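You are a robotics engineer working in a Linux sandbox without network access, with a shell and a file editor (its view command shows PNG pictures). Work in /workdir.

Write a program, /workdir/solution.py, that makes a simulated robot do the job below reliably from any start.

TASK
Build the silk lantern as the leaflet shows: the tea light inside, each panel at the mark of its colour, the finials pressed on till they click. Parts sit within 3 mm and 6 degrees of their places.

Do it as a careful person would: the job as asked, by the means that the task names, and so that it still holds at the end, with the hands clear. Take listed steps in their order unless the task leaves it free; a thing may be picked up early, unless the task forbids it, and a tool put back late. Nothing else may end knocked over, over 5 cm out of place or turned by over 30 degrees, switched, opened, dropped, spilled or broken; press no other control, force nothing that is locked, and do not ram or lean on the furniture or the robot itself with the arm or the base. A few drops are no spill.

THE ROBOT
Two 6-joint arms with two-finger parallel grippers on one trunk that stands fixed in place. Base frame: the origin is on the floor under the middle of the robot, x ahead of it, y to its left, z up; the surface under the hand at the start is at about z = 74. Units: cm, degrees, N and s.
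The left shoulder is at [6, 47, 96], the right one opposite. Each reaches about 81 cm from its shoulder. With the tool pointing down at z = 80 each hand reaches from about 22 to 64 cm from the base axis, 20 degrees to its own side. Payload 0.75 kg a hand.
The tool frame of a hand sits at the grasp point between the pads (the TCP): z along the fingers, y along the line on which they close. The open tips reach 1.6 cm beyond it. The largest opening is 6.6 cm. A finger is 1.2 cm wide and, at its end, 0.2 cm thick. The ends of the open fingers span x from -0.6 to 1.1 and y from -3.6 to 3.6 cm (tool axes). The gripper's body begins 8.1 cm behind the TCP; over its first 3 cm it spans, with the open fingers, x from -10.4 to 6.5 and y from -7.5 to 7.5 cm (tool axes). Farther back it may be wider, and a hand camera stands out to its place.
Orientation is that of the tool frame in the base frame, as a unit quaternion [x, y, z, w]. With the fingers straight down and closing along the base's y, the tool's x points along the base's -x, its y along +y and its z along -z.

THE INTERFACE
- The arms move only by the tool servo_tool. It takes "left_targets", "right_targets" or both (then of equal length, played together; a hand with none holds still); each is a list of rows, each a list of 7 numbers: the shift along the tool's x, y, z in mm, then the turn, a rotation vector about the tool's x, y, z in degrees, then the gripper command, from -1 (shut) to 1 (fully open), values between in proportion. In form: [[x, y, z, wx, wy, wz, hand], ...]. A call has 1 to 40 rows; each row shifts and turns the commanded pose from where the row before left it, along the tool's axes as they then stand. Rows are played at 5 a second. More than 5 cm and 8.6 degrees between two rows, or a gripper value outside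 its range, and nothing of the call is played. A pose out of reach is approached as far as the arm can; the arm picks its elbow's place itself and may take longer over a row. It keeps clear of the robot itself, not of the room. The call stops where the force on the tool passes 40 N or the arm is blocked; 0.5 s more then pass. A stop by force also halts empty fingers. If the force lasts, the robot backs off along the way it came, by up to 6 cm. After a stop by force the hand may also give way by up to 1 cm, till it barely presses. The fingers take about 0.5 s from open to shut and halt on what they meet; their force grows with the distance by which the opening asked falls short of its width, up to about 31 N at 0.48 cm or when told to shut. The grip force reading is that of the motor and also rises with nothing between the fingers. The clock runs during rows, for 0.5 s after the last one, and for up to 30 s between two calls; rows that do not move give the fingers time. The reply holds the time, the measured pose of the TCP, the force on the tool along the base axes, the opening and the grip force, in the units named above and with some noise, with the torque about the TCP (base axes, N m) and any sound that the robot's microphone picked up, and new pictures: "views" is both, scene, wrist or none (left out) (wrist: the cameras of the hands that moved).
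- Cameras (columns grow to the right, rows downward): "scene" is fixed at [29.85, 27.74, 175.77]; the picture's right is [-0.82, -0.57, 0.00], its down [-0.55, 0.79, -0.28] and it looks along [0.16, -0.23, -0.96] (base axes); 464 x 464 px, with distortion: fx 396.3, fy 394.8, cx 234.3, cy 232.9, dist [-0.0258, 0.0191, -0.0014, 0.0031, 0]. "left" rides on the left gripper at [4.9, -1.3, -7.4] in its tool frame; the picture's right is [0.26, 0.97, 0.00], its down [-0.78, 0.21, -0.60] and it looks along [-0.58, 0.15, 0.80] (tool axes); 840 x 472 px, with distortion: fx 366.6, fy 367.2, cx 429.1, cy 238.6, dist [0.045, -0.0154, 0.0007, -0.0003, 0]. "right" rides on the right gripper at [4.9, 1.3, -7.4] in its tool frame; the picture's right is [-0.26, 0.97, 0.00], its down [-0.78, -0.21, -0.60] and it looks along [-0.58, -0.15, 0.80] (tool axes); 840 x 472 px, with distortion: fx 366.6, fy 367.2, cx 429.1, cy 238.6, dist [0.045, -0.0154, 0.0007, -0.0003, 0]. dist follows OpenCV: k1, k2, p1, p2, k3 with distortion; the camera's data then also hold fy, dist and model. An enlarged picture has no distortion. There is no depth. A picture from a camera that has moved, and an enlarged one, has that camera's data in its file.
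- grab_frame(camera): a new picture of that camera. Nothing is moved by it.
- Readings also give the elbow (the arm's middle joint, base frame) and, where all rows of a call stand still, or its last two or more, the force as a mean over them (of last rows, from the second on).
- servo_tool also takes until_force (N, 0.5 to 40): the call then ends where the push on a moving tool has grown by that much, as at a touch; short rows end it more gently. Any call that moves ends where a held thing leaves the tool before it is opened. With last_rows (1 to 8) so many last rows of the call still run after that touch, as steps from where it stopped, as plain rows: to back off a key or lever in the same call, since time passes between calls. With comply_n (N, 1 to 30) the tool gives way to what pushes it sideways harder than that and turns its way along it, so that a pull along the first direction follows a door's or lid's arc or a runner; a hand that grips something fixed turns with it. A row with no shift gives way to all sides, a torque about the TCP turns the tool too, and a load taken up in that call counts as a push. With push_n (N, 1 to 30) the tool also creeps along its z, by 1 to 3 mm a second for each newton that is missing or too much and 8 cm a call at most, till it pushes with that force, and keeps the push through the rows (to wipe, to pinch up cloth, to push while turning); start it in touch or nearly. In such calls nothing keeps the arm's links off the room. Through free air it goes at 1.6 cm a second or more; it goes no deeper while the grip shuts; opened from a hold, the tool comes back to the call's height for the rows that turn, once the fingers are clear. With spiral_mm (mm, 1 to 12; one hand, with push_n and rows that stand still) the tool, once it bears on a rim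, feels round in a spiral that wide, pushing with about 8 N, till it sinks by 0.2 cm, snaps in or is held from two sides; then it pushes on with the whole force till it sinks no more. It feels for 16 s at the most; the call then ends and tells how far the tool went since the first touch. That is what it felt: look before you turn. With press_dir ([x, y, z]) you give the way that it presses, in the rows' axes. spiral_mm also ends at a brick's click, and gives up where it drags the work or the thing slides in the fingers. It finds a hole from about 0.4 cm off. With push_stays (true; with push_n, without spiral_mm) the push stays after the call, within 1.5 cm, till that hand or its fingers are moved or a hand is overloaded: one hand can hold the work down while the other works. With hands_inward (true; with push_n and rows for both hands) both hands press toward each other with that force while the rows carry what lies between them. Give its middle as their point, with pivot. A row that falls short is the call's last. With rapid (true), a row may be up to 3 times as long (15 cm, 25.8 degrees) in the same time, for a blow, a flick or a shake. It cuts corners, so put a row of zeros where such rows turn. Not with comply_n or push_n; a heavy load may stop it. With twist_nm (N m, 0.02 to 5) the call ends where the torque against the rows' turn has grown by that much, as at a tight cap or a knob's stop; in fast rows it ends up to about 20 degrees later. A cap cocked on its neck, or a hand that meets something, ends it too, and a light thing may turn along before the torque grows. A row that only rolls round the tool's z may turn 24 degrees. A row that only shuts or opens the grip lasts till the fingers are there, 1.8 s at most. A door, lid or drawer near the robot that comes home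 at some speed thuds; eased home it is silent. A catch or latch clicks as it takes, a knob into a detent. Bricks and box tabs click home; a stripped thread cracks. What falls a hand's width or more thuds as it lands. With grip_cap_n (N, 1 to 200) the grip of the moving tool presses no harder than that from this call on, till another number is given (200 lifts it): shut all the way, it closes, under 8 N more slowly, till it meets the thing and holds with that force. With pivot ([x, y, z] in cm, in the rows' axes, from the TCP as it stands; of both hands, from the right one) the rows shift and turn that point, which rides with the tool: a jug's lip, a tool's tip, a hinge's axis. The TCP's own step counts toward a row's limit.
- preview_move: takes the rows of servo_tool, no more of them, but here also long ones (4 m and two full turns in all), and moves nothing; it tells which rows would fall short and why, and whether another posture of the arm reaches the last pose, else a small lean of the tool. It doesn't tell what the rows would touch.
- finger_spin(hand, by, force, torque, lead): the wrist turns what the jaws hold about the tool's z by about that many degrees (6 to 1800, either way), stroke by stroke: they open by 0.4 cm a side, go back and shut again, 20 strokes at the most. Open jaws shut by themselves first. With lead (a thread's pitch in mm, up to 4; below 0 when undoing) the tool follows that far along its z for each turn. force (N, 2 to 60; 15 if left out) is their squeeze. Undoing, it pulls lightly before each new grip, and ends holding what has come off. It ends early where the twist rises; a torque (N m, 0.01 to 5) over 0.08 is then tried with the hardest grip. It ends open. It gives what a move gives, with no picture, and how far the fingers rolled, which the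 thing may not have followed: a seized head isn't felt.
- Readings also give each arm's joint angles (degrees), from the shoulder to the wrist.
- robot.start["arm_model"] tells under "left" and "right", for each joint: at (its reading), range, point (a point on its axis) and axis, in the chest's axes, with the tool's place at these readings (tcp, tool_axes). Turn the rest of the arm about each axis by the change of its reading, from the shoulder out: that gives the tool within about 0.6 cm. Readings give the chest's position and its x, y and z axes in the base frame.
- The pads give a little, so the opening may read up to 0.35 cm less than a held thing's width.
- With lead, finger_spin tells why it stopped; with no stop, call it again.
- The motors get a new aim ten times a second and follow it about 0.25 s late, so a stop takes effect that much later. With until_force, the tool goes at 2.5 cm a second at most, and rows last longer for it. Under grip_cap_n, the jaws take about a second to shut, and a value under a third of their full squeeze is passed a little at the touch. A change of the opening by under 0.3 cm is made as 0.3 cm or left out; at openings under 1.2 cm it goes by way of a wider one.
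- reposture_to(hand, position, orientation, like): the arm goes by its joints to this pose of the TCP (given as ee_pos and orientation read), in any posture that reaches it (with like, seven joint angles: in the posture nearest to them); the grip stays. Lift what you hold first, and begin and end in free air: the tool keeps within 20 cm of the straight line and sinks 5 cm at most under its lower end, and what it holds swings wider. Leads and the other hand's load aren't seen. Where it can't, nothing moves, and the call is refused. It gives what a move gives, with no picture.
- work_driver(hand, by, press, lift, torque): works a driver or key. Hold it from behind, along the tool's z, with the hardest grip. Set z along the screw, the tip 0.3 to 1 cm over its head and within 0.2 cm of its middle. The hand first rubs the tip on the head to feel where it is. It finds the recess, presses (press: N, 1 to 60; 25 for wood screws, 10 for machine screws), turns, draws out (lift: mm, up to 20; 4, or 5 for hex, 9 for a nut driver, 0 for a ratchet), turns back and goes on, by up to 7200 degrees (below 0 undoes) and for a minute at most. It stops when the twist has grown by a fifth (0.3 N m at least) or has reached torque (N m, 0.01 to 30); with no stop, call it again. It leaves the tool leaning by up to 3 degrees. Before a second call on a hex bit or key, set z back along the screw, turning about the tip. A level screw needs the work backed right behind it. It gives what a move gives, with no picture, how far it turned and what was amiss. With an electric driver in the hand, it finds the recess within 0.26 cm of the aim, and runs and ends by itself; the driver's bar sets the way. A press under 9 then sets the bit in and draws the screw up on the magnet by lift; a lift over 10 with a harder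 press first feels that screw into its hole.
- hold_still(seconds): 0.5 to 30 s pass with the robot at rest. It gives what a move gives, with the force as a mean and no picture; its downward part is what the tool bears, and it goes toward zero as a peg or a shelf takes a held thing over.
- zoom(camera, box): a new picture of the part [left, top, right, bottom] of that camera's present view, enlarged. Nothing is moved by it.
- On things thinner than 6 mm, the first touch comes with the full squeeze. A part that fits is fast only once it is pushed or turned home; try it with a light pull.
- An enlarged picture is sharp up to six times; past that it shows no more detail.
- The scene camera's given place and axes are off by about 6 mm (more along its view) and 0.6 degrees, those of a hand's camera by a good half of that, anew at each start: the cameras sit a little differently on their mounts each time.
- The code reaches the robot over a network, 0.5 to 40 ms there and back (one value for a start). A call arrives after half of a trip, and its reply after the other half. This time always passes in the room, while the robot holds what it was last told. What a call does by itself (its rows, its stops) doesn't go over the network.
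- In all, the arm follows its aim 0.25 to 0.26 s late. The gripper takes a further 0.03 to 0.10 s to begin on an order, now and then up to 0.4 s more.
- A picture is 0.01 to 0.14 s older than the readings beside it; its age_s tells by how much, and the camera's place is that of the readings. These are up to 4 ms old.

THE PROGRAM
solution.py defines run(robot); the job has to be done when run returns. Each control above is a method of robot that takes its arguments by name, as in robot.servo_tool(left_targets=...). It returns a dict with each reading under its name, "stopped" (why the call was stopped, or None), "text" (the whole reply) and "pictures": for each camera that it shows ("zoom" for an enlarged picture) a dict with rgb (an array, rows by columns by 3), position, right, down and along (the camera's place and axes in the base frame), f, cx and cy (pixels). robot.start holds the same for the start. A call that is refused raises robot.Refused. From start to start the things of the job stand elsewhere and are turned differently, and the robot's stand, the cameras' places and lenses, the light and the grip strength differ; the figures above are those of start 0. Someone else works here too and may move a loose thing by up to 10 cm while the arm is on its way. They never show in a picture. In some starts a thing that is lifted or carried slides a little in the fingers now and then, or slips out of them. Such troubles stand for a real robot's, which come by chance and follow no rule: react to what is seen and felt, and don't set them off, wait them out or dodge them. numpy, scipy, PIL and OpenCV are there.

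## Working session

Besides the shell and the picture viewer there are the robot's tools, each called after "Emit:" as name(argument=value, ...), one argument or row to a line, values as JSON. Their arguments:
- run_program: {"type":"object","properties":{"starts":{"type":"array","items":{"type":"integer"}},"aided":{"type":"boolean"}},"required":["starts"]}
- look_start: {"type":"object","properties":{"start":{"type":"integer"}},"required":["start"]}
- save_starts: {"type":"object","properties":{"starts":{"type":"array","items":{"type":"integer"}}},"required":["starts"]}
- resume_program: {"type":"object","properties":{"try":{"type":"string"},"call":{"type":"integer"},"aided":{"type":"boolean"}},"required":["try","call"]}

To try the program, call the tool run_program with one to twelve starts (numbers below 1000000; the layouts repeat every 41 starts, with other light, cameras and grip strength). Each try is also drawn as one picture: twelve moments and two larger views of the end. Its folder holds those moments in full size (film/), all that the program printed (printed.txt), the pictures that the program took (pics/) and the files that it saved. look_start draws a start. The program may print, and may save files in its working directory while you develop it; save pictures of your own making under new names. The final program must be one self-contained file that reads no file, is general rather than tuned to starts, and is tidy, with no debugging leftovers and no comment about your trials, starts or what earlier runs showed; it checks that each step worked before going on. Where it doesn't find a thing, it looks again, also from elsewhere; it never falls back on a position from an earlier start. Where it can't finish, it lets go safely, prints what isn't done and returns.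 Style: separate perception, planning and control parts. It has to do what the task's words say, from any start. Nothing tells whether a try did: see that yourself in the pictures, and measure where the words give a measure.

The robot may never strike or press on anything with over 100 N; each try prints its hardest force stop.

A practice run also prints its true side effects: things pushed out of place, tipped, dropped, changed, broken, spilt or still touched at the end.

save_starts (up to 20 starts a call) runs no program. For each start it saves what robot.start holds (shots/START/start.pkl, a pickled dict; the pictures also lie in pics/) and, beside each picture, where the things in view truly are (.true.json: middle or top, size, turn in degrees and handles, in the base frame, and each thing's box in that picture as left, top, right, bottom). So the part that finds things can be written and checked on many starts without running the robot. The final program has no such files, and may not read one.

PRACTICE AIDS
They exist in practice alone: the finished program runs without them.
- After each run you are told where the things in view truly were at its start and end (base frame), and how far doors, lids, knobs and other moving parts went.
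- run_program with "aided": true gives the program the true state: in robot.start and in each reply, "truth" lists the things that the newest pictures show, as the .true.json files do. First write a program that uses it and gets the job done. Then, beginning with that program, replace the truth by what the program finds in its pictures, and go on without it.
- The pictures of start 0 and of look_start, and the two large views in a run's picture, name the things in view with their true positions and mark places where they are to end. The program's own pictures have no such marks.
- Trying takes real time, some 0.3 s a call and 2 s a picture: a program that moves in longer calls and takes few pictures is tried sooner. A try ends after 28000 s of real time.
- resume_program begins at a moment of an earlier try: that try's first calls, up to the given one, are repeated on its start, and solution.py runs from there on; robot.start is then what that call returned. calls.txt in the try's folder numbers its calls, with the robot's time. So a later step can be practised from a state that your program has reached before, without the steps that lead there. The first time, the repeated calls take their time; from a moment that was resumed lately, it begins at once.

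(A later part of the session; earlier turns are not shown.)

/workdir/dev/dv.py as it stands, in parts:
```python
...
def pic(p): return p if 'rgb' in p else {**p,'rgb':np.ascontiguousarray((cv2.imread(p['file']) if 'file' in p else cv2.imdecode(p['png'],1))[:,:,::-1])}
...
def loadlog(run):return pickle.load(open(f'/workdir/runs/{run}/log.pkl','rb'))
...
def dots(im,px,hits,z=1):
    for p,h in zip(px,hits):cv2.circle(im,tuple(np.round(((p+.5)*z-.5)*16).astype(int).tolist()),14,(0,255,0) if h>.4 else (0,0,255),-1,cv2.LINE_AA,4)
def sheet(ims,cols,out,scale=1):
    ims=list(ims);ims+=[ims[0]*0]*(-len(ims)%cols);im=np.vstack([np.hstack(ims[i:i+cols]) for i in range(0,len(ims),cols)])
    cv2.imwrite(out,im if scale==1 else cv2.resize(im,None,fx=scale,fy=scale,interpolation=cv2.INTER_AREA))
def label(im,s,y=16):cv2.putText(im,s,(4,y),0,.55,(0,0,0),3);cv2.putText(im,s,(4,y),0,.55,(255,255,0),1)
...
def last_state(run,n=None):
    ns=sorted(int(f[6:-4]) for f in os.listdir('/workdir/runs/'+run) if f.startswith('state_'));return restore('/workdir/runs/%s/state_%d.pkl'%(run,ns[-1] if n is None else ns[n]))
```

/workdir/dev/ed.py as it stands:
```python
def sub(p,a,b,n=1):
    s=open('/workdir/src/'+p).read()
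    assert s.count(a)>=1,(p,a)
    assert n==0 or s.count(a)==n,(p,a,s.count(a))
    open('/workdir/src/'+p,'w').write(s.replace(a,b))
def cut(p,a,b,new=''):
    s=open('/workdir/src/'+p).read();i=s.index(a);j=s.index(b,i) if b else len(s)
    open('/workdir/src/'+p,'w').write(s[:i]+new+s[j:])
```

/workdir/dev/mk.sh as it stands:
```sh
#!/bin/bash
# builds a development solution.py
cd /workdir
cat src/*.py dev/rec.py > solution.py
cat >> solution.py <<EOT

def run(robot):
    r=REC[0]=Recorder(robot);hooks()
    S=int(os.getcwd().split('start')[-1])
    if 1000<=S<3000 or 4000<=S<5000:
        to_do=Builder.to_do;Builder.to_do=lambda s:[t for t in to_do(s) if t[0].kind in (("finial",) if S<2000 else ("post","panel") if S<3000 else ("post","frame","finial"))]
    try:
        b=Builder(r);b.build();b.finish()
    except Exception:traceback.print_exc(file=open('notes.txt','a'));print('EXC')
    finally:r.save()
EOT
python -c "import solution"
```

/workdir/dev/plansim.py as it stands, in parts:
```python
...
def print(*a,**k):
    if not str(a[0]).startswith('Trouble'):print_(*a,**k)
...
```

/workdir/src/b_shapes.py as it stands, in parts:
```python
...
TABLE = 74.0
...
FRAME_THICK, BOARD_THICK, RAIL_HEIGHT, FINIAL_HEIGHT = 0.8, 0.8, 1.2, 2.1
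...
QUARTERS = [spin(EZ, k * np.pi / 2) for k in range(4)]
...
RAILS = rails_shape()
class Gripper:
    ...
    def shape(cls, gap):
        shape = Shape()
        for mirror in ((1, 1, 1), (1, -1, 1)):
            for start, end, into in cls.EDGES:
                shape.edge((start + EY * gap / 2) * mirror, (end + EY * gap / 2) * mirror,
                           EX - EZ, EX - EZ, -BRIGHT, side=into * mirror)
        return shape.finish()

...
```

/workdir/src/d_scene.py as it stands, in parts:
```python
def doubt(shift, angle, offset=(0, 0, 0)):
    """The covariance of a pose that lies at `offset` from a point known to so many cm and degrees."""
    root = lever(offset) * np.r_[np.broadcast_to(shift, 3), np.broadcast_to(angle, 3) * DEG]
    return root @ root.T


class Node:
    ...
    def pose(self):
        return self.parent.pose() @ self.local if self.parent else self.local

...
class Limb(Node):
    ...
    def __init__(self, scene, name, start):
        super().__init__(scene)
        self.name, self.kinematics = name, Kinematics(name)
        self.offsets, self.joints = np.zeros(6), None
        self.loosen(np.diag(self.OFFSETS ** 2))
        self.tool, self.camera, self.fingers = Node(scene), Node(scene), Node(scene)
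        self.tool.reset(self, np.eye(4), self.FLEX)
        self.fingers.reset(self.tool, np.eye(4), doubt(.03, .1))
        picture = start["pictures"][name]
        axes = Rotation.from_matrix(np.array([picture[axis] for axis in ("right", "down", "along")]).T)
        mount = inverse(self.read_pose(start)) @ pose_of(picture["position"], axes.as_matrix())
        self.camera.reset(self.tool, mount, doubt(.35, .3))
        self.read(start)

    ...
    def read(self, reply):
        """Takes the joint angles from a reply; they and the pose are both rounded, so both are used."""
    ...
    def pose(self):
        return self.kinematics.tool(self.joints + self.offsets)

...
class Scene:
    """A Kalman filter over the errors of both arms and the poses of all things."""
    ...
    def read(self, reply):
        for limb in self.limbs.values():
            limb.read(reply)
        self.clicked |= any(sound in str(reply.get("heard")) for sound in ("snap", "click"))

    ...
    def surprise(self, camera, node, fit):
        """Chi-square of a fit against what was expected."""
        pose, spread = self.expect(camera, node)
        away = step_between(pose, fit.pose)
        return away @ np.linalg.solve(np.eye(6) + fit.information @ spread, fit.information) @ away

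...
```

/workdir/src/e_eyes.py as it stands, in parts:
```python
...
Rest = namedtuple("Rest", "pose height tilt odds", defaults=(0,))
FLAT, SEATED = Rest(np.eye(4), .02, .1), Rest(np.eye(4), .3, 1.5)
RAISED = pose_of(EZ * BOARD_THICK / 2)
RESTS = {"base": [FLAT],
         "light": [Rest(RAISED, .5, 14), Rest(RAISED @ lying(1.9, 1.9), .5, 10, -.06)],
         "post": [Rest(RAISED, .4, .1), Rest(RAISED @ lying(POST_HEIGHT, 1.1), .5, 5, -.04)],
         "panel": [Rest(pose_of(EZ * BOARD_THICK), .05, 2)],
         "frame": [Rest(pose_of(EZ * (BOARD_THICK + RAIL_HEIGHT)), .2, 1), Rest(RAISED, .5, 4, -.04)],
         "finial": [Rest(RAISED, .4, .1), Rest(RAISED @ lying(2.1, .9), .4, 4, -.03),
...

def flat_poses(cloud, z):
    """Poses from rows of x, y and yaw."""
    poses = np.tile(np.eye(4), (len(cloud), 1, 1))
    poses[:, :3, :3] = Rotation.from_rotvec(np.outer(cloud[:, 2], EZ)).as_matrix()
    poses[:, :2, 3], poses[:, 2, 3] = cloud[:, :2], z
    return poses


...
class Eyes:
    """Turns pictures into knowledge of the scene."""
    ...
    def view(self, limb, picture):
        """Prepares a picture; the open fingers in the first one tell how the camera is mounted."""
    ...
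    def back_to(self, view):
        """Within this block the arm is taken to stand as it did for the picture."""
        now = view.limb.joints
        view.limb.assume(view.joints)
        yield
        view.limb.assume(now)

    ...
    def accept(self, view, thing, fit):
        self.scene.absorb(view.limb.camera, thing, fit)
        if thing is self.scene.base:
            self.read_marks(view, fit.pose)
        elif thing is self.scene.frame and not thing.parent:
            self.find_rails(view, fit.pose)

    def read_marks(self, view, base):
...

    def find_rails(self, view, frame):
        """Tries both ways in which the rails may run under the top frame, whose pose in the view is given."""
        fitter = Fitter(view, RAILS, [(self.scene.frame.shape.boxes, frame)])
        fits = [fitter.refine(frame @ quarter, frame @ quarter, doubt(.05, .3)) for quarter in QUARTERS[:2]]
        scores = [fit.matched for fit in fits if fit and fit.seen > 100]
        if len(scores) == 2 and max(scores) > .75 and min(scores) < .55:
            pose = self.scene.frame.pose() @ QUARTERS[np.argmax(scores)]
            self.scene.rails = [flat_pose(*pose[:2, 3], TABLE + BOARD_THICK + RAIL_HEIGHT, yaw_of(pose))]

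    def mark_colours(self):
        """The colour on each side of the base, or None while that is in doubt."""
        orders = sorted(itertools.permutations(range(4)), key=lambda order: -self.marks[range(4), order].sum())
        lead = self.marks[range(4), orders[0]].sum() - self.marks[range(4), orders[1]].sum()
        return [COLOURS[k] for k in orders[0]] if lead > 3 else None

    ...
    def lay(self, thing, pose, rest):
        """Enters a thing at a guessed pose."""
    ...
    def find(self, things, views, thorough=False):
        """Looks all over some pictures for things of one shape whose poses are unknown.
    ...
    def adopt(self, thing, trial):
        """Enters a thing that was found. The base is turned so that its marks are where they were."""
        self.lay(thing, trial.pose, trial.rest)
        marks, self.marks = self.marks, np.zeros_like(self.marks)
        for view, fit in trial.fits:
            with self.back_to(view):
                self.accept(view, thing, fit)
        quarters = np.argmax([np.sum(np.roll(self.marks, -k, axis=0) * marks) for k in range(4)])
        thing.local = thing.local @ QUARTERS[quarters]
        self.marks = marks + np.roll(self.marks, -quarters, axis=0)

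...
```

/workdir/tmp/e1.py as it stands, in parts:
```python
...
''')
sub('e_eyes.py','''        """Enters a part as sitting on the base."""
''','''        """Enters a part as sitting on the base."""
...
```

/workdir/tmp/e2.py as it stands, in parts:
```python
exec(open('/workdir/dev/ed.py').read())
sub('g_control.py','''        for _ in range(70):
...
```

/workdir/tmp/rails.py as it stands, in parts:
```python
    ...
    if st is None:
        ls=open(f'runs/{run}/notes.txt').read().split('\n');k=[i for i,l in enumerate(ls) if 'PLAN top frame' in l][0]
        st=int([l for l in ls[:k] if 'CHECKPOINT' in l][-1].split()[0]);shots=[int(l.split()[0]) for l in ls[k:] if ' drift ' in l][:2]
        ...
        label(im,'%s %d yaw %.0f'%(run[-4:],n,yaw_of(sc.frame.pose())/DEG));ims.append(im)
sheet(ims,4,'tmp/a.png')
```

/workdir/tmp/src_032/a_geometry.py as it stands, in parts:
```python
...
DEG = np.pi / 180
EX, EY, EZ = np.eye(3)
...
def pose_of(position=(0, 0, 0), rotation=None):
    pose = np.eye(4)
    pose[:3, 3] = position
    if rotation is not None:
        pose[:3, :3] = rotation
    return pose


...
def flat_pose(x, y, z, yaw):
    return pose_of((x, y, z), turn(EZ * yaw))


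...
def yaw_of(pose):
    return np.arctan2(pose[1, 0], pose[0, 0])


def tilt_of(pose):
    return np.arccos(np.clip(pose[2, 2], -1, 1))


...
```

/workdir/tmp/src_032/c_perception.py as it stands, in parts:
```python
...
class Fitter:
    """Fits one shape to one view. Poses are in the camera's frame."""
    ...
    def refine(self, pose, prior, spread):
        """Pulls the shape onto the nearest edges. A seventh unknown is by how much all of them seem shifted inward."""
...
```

```bash
cd /workdir; cat > tmp/q3.py <<'E'
exec(open('/workdir/dev/dv.py').read())
for run in sys.argv[1:]:
    sc=last_state(run,0).scene;f=sc.frame;print(run,f.pose()[:3,3],'tilt %.1f'%(tilt_of(f.pose())/DEG),'slack z %.2f'%f.slack[2,2]**.5, 'sd z %.2f'%sc.covariance[f.block,f.block][2,2]**.5)
E
python tmp/q3.py $(cd runs; ls -d 031_* 032_*)
```

```text
031_start6151 [ 37.806 -29.151  76.057] tilt 0.3 slack z 0.10 sd z 0.08
031_start6153 [ 33.112 -15.658  75.899] tilt 0.7 slack z 0.10 sd z 0.12
031_start6158 [ 36.317 -25.885  76.013] tilt 0.4 slack z 0.10 sd z 0.08
031_start6160 [ 38.573 -22.663  75.881] tilt 0.4 slack z 0.25 sd z 0.10
031_start6161 [ 41.838 -25.638  75.951] tilt 0.5 slack z 0.25 sd z 0.12
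031_start6163 [ 35.538 -18.298  75.625] tilt 0.5 slack z 0.25 sd z 0.14
031_start6164 [ 42.851 -24.041  75.903] tilt 0.2 slack z 0.10 sd z 0.11
031_start6166 [ 38.751 -21.219  75.96 ] tilt 0.4 slack z 0.10 sd z 0.11
031_start6167 [ 36.093 -25.233  75.938] tilt 0.3 slack z 0.10 sd z 0.11
031_start6168 [ 36.194 -24.471  75.943] tilt 0.6 slack z 0.10 sd z 0.11
031_start6169 [ 37.305 -22.093  75.897] tilt 0.5 slack z 0.10 sd z 0.12
031_start6170 [ 38.49  -22.187  76.006] tilt 0.2 slack z 0.10 sd z 0.10
032_start6171 [ 36.89  -18.455  75.924] tilt 1.3 slack z 0.10 sd z 0.10
032_start6172 [ 37.921 -13.67   75.843] tilt 0.4 slack z 0.10 sd z 0.09
032_start6173 [ 41.788 -20.104  75.899] tilt 0.2 slack z 0.10 sd z 0.09
032_start6175 [ 34.297 -10.686  75.747] tilt 1.2 slack z 0.25 sd z 0.12
032_start6176 [ 33.575 -25.255  75.755] tilt 0.4 slack z 0.25 sd z 0.12
032_start6178 [ 35.127 -24.93   75.936] tilt 0.2 slack z 0.10 sd z 0.11
032_start6179 [ 33.512 -15.501  75.968] tilt 0.1 slack z 0.10 sd z 0.09
032_start6181 [ 35.732 -10.353  74.884] tilt 0.9 slack z 0.25 sd z 0.10
032_start6182 [ 37.254 -16.726  75.934] tilt 0.5 slack z 0.10 sd z 0.12
032_start6185 [ 34.438 -28.519  76.047] tilt 0.6 slack z 0.10 sd z 0.08
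032_start6189 [ 40.816 -15.218  75.844] tilt 0.2 slack z 0.10 sd z 0.10
032_start6190 [ 39.979 -24.287  76.036] tilt 0.2 slack z 0.10 sd z 0.09
```

```bash
cd /workdir; cat > tmp/rs.py <<'E'
exec(open('/workdir/dev/dv.py').read())
odds=float(os.environ.get('ODDS',-.04));RESTS['frame'][1]=RESTS['frame'][1]._replace(odds=odds)
for run in sys.argv[1:]:
    L=loadlog(run);st={**L[0][2],'pictures':{c:pic(p) for c,p in L[0][2]['pictures'].items()}}
    sc=Scene(st);ey=Eyes(sc);views=[]
    for limb in sc.limbs.values():ey.view(limb,st['pictures'][limb.name])
    n0=int([l for l in open(f'runs/{run}/notes.txt') if 'search 0' in l][0].split()[0])
    for n in range(1,n0+1):
        r=L[n][2];sc.read(r)
        for name in r['pictures']:views.append(ey.view(sc.limbs[name],pic(r['pictures'][name])))
    ey.find([sc.base],views);ey.find([sc.frame],views);f=sc.frame
    print(run,f.known,'z %.2f'%f.pose()[2,3],len(sc.rails),[('%.2f'%t.score,int(t.rest is not RESTS['frame'][0]),'%.1f'%t.pose[2,3]) for t in ey.trials[1][:4]],flush=True)
E
export OMP_NUM_THREADS=1; (cd runs; ls -d 031_* 032_*) | xargs -P 2 -n 6 python tmp/rs.py
```

```text
031_start6151 True z 76.06 1 [('1.00', 0, '76.0'), ('0.97', 1, '76.0'), ('0.97', 1, '76.0'), ('0.96', 1, '76.0')]
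031_start6164 True z 75.98 1 [('0.99', 0, '76.0'), ('0.98', 0, '76.0'), ('0.97', 1, '75.0'), ('0.94', 1, '75.1')]
031_start6153 True z 75.96 1 [('0.92', 0, '76.0'), ('0.92', 0, '76.0'), ('0.92', 1, '75.1'), ('0.91', 1, '75.3')]
031_start6166 True z 76.01 1 [('0.96', 0, '76.0'), ('0.91', 0, '76.0'), ('0.91', 1, '75.1'), ('0.73', 1, '75.3')]
031_start6158 True z 76.03 1 [('1.02', 0, '76.0'), ('1.00', 0, '76.0'), ('0.93', 1, '74.6'), ('0.10', 1, '74.4')]
031_start6167 True z 76.03 1 [('0.99', 0, '76.0'), ('0.98', 0, '76.0'), ('0.97', 0, '76.0'), ('0.96', 0, '76.1')]
031_start6160 True z 75.93 1 [('0.86', 1, '75.9'), ('0.86', 0, '76.0'), ('0.85', 0, '76.0'), ('0.84', 0, '76.1')]
031_start6168 True z 75.95 1 [('0.84', 0, '76.0'), ('0.84', 0, '76.0'), ('0.84', 0, '75.9'), ('0.82', 0, '76.0')]
031_start6161 True z 75.60 1 [('0.97', 1, '75.2'), ('0.94', 0, '76.0'), ('0.92', 1, '75.1'), ('0.91', 0, '75.9')]
031_start6169 True z 76.01 1 [('0.97', 0, '76.0'), ('0.95', 1, '75.3'), ('0.95', 1, '75.3'), ('0.90', 0, '76.0')]
031_start6163 True z 75.56 1 [('0.99', 1, '75.2'), ('0.99', 0, '76.0'), ('0.99', 0, '76.0'), ('0.98', 0, '76.0')]
031_start6170 True z 76.05 1 [('0.98', 0, '76.0'), ('0.97', 1, '75.3'), ('0.95', 0, '76.0'), ('0.94', 0, '76.0')]
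032_start6171 True z 76.08 1 [('0.95', 0, '76.0'), ('0.94', 1, '74.9'), ('0.93', 0, '75.7'), ('0.92', 0, '75.9')]
032_start6179 True z 75.92 1 [('0.93', 0, '75.9'), ('0.92', 1, '75.7'), ('0.89', 0, '76.0'), ('0.89', 0, '76.0')]
032_start6172 True z 75.70 1 [('0.90', 0, '75.8'), ('0.88', 0, '75.8'), ('0.87', 0, '75.8'), ('0.87', 1, '75.4')]
032_start6181 True z 74.44 1 [('0.92', 1, '74.4'), ('0.51', 1, '73.9'), ('0.07', 0, '76.0'), ('0.07', 0, '76.0')]
032_start6173 True z 76.00 1 [('0.99', 0, '76.0'), ('0.99', 0, '76.0'), ('0.98', 0, '76.1'), ('0.98', 1, '75.2')]
032_start6182 True z 76.03 1 [('0.94', 0, '76.0'), ('0.92', 0, '76.0'), ('0.91', 1, '75.3'), ('0.90', 0, '75.9')]
032_start6175 True z 74.99 1 [('0.93', 1, '74.9'), ('0.93', 0, '75.8'), ('0.90', 0, '75.7'), ('0.88', 0, '75.9')]
032_start6185 True z 76.08 1 [('0.92', 0, '76.1'), ('0.89', 1, '76.0'), ('0.88', 1, '76.0'), ('0.88', 1, '76.0')]
032_start6176 True z 75.64 1 [('0.95', 1, '75.2'), ('0.95', 0, '76.0'), ('0.94', 0, '76.0'), ('0.94', 1, '75.5')]
032_start6189 True z 75.85 1 [('0.94', 0, '75.9'), ('0.90', 1, '75.2'), ('0.88', 0, '75.9'), ('0.88', 1, '75.0')]
032_start6178 True z 75.94 1 [('0.98', 0, '76.0'), ('0.96', 1, '74.9'), ('0.96', 1, '75.1'), ('0.95', 0, '75.9')]
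032_start6190 True z 76.03 1 [('0.96', 0, '76.0'), ('0.96', 1, '75.9'), ('0.96', 0, '76.0'), ('0.95', 1, '75.9')]
```

```bash
cd /workdir; python - <<'E'
exec(open('dev/ed.py').read())
cut('e_eyes.py','''    def find_rails(''','''    def mark_colours''','''    def rails_under(self, view, frame):
        """The turn against the top frame, whose pose in the view is given, at which rails are seen under it, or None."""
        fitter = Fitter(view, RAILS, [(self.scene.frame.shape.boxes, frame)])
        fits = [fitter.refine(frame @ quarter, frame @ quarter, doubt(.05, .3)) for quarter in QUARTERS[:2]]
        scores = [fit.matched for fit in fits if fit and fit.seen > 100]
        return QUARTERS[np.argmax(scores)] if len(scores) == 2 and max(scores) > .75 and min(scores) < .55 else None

''')
sub('e_eyes.py','''        elif thing is self.scene.frame and not thing.parent:
            self.find_rails(view, fit.pose)
''','''        elif thing is self.scene.frame and not thing.parent and (quarter := self.rails_under(view, fit.pose)) is not None:
            self.scene.rails = [resting(thing.pose() @ quarter, ON_RAILS)]
''')
sub('e_eyes.py','''FLAT, SEATED = Rest(np.eye(4), .02, .1), Rest(np.eye(4), .3, 1.5)
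''','''FLAT, SEATED = Rest(np.eye(4), .02, .1), Rest(np.eye(4), .3, 1.5)
ON_RAILS = Rest(pose_of(EZ * (BOARD_THICK + RAIL_HEIGHT)), .1, .5)
''')
sub('e_eyes.py','''[Rest(pose_of(EZ * (BOARD_THICK + RAIL_HEIGHT)), .2, 1), Rest''','''[ON_RAILS, Rest''')
sub('e_eyes.py','''def flat_poses(cloud, z):''','''def resting(pose, rest):
    """The pose of a thing that rests in that way at the same place."""
    return flat_pose(*pose[:2, 3], TABLE, yaw_of(pose)) @ rest.pose


def flat_poses(cloud, z):''')
sub('e_eyes.py','''        self.lay(thing, trial.pose, trial.rest)
        marks, self.marks''','''        if thing is self.scene.frame and any(self.rails_under(view, fit.pose) is not None for view, fit in trial.fits):
            trial = trial._replace(pose=resting(trial.pose, ON_RAILS), rest=ON_RAILS)
        self.lay(thing, trial.pose, trial.rest)
        marks, self.marks''')
E
sed -i 's/ON_RAILS = Rest(pose_of(EZ \* (BOARD_THICK + RAIL_HEIGHT)), .1, .5)/ON_RAILS = Rest(pose_of(EZ * (BOARD_THICK + RAIL_HEIGHT)), .2, 1)/' src/e_eyes.py
export OMP_NUM_THREADS=1; echo 031_start6160 031_start6161 031_start6163 032_start6181 032_start6175 032_start6176 032_start6172 032_start6171| xargs -P 2 -n 4 python tmp/rs.py
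```

```text
031_start6160 True z 75.95 1 [('0.86', 1, '75.9'), ('0.86', 0, '76.0'), ('0.85', 0, '76.0'), ('0.84', 0, '76.1')]
032_start6175 True z 75.74 1 [('0.93', 1, '74.9'), ('0.93', 0, '75.8'), ('0.90', 0, '75.7'), ('0.88', 0, '75.9')]
031_start6161 True z 76.01 1 [('0.97', 1, '75.2'), ('0.94', 0, '76.0'), ('0.92', 1, '75.1'), ('0.91', 0, '75.9')]
032_start6176 True z 76.00 1 [('0.95', 1, '75.2'), ('0.95', 0, '76.0'), ('0.94', 0, '76.0'), ('0.94', 1, '75.5')]
031_start6163 True z 75.98 1 [('0.99', 1, '75.2'), ('0.99', 0, '76.0'), ('0.99', 0, '76.0'), ('0.98', 0, '76.0')]
032_start6172 True z 75.79 1 [('0.90', 0, '75.8'), ('0.88', 0, '75.8'), ('0.87', 0, '75.8'), ('0.87', 1, '75.4')]
032_start6181 True z 75.08 1 [('0.92', 1, '74.4'), ('0.51', 1, '73.9'), ('0.07', 0, '76.0'), ('0.07', 0, '76.0')]
032_start6171 True z 76.03 1 [('0.95', 0, '76.0'), ('0.94', 1, '74.9'), ('0.93', 0, '75.7'), ('0.92', 0, '75.9')]
```

```bash
cd /workdir; cat > tmp/rs2.py <<'E'
exec(open('/workdir/dev/dv.py').read())
run=sys.argv[1]
L=loadlog(run);st={**L[0][2],'pictures':{c:pic(p) for c,p in L[0][2]['pictures'].items()}}
sc=Scene(st);ey=Eyes(sc);views=[];fin=last_state(run).scene
def cal(sc,tag):
    for l in sc.limbs.values():print(tag,l.name,(l.offsets/DEG).round(2),'sd',(np.diag(sc.covariance[l.block,l.block])**.5/DEG).round(2),l.camera.local[:3,3].round(2))
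cal(fin,'final')
for limb in sc.limbs.values():ey.view(limb,st['pictures'][limb.name])
cal(sc,'start')
n0=int([l for l in open(f'runs/{run}/notes.txt') if 'search 0' in l][0].split()[0])
for n in range(1,n0+1):
    r=L[n][2];sc.read(r)
    for name in r['pictures']:views.append(ey.view(sc.limbs[name],pic(r['pictures'][name])));views[-1].shot=n
ims=[]
for th in (sc.base,sc.frame):
    ey.find([th],views);cal(sc,th.name);print(th.pose()[:3,3],yaw_of(th.pose())/DEG)
    for t in ey.trials[1][:5]:print('  ',round(t.score,2),t.pose[:3,3],[(v.limb.name,v.shot,round(f.matched,2),int(f.seen)) for v,f in t.fits])
    for v,f in ey.trials[1][0].fits:
        ft=Fitter(v,th.shape);ft.refine(f.pose,f.pose,np.eye(6)*1e-10);im=v.rgb[:,:,::-1].copy();dots(im,*ft.debug[:2]);label(im,str(v.shot));ims.append(im);print('sur',sc.surprise(v.limb.camera,th,f))
sheet(ims,2,'tmp/a.png')
E
python tmp/rs2.py 032_start6181
```

```text
final left [-0.55 -0.22  0.12  1.57 -1.16 -4.05] sd [0.04 0.07 0.1  0.04 0.06 0.14] [ 5.19 -1.09 -7.65]
final right [-1.56 -0.06 -0.18  3.86  0.61  2.51] sd [0.04 0.07 0.1  0.05 0.05 0.14] [ 4.68  1.08 -7.47]
start left [ 0.  0.  0. -0.  0.  0.] sd [1.  0.7 0.7 2.2 1.5 3. ] [ 5.16 -1.07 -7.63]
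start right [ 0. -0. -0.  0. -0.  0.] sd [1.  0.7 0.7 2.2 1.5 3. ] [ 4.63  1.11 -7.47]
base left [-0.14 -0.13 -0.13  1.43 -0.85 -4.04] sd [0.54 0.3  0.5  0.35 0.37 0.46] [ 5.16 -1.06 -7.63]
base right [ 0. -0. -0.  0. -0.  0.] sd [1.  0.7 0.7 2.2 1.5 3. ] [ 4.63  1.11 -7.47]
[48.033 11.737 74.001] 2.0800287486450433
   0.96 [47.973 11.719 74.   ] [('left', 6, np.float64(0.86), 2885), ('left', 9, np.float64(0.84), 2839), ('left', 12, np.float64(0.88), 2679)]
   0.94 [47.302 11.012 74.   ] [('left', 9, np.float64(0.84), 2839), ('left', 6, np.float64(0.86), 2804), ('left', 12, np.float64(0.88), 2682)]
   0.09 [50.714  8.238 74.   ] []
   0.08 [50.608  6.948 74.   ] []
   0.08 [49.554  8.829 74.   ] []
sur 37361.344334815854
sur 18136.03186420333
sur 84211.73683663592
top frame left [-0.26 -0.19 -0.17  1.18 -0.65 -3.79] sd [0.24 0.29 0.49 0.34 0.36 0.43] [ 5.16 -1.06 -7.63]
top frame right [-1.09  0.41  0.41  2.8   0.15  3.08] sd [0.34 0.36 0.49 0.56 0.58 0.66] [ 4.63  1.11 -7.47]
[ 35.482 -10.404  75.079] -91.83544980299688
   0.92 [ 35.35  -10.776  74.418] [('right', 24, np.float64(0.93), 1095), ('left', 6, np.float64(0.61), 883), ('right', 18, np.float64(0.82), 1792)]
   0.51 [ 36.285 -14.094  73.893] [('right', 24, np.float64(0.93), 1095)]
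   0.07 [56.303 12.288 76.   ] []
   0.07 [ 36.724 -13.843  76.   ] []
   0.06 [57.628 11.026 76.   ] []
sur 51789.46102843233
sur 13430.937833315926
sur 23739.308991577487
```

View /workdir/tmp/a.png

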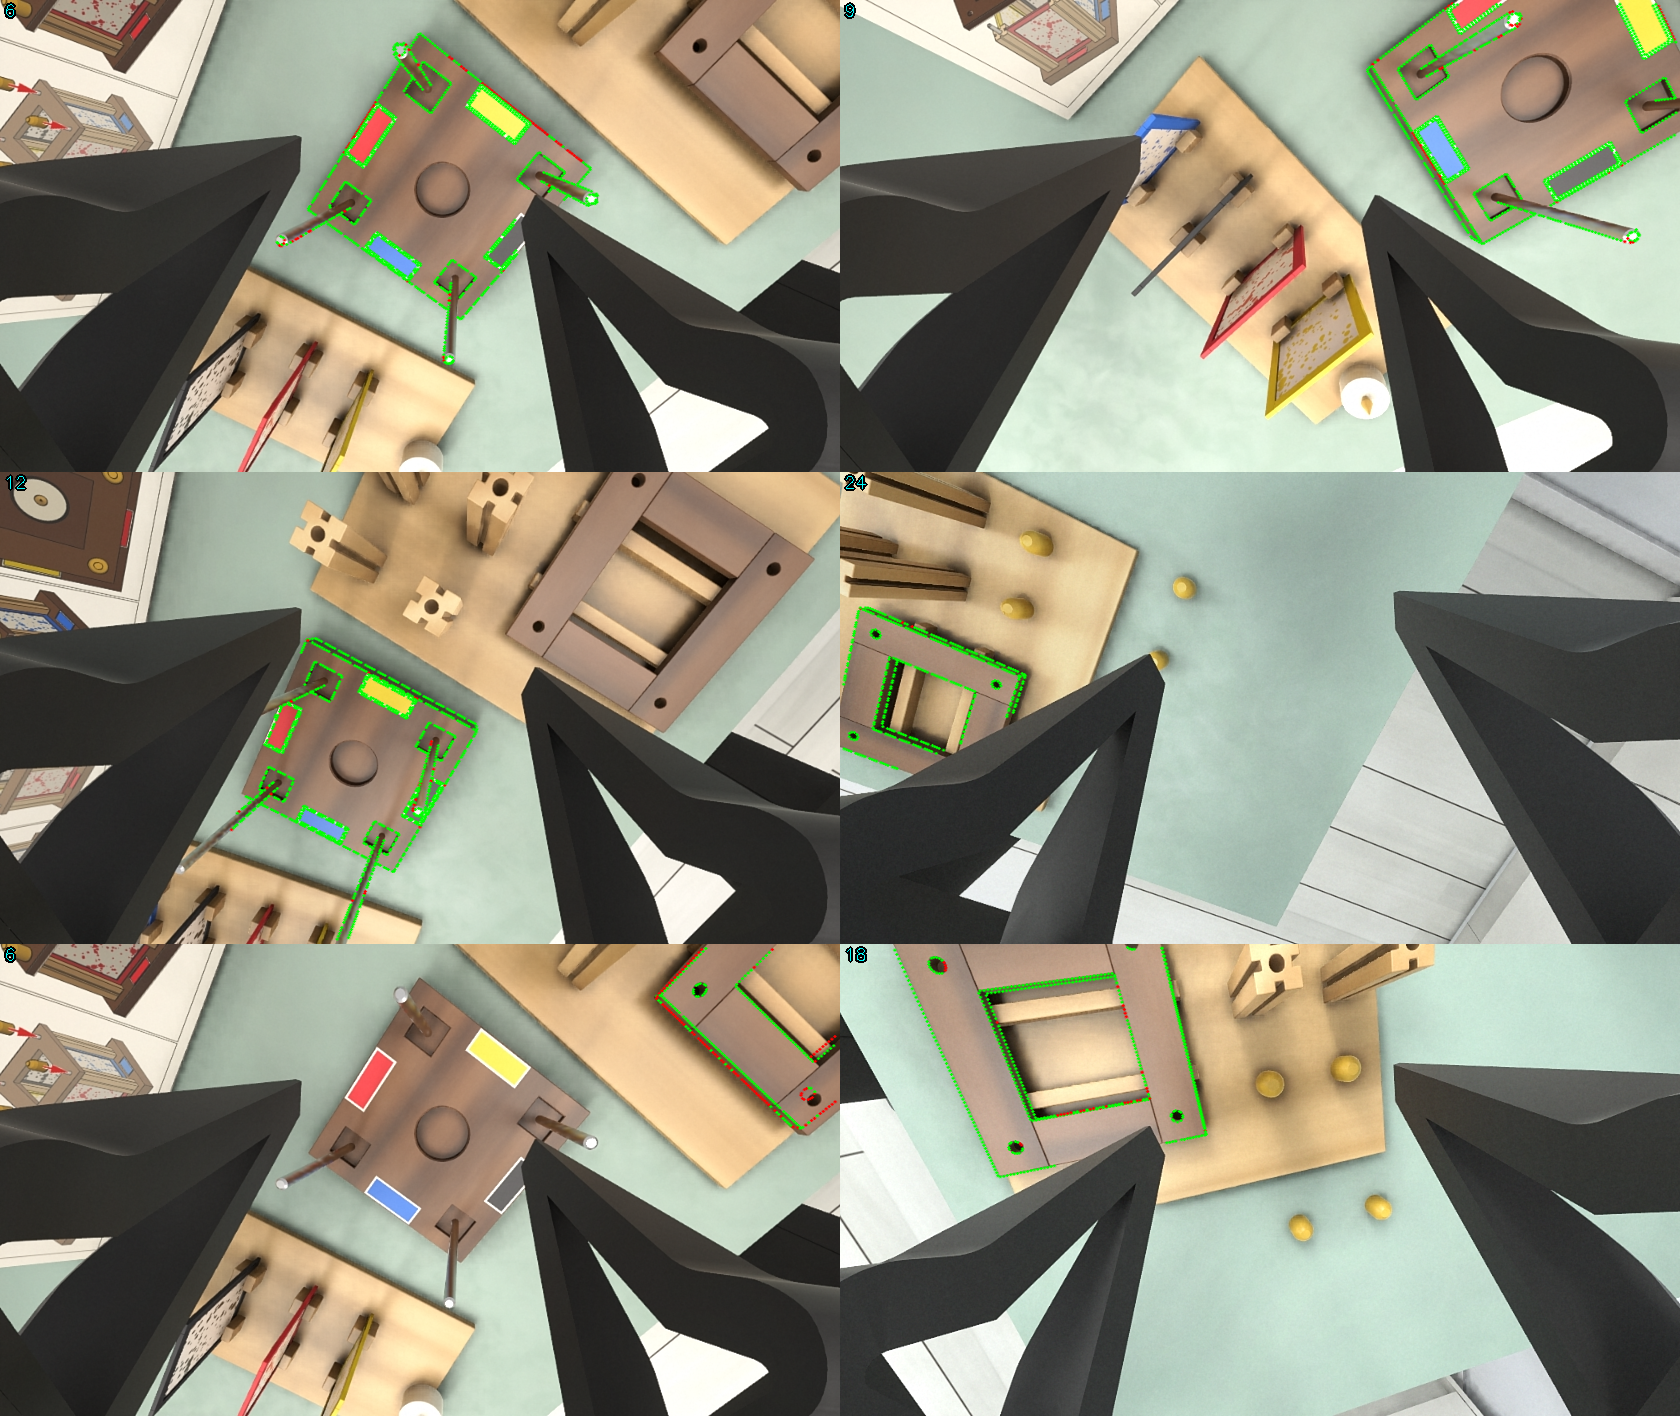

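```bash
cd /workdir; python - <<'E'
exec(open('dev/ed.py').read())
sub('e_eyes.py','''        for view, fit in trial.fits:
            with self.back_to(view):
                self.accept(view, thing, fit)
''','''        for view, fit in trial.fits:
            if fit.matched > .72 * max(each.matched for _, each in trial.fits):
                with self.back_to(view):
                    self.accept(view, thing, fit)
''')
E
python tmp/rs.py 032_start6181; bash dev/mk.sh; rm -rf runs/031_*/raw_*.png runs/031_*/fit_*.jpg runs/03[234]_*/pics; df -h . | tail -1
```

```text
032_start6181 True z 75.96 1 [('0.92', 1, '74.4'), ('0.51', 1, '73.9'), ('0.07', 0, '76.0'), ('0.07', 0, '76.0')]
/dev/vda        252G   27G   55G  34% /
```

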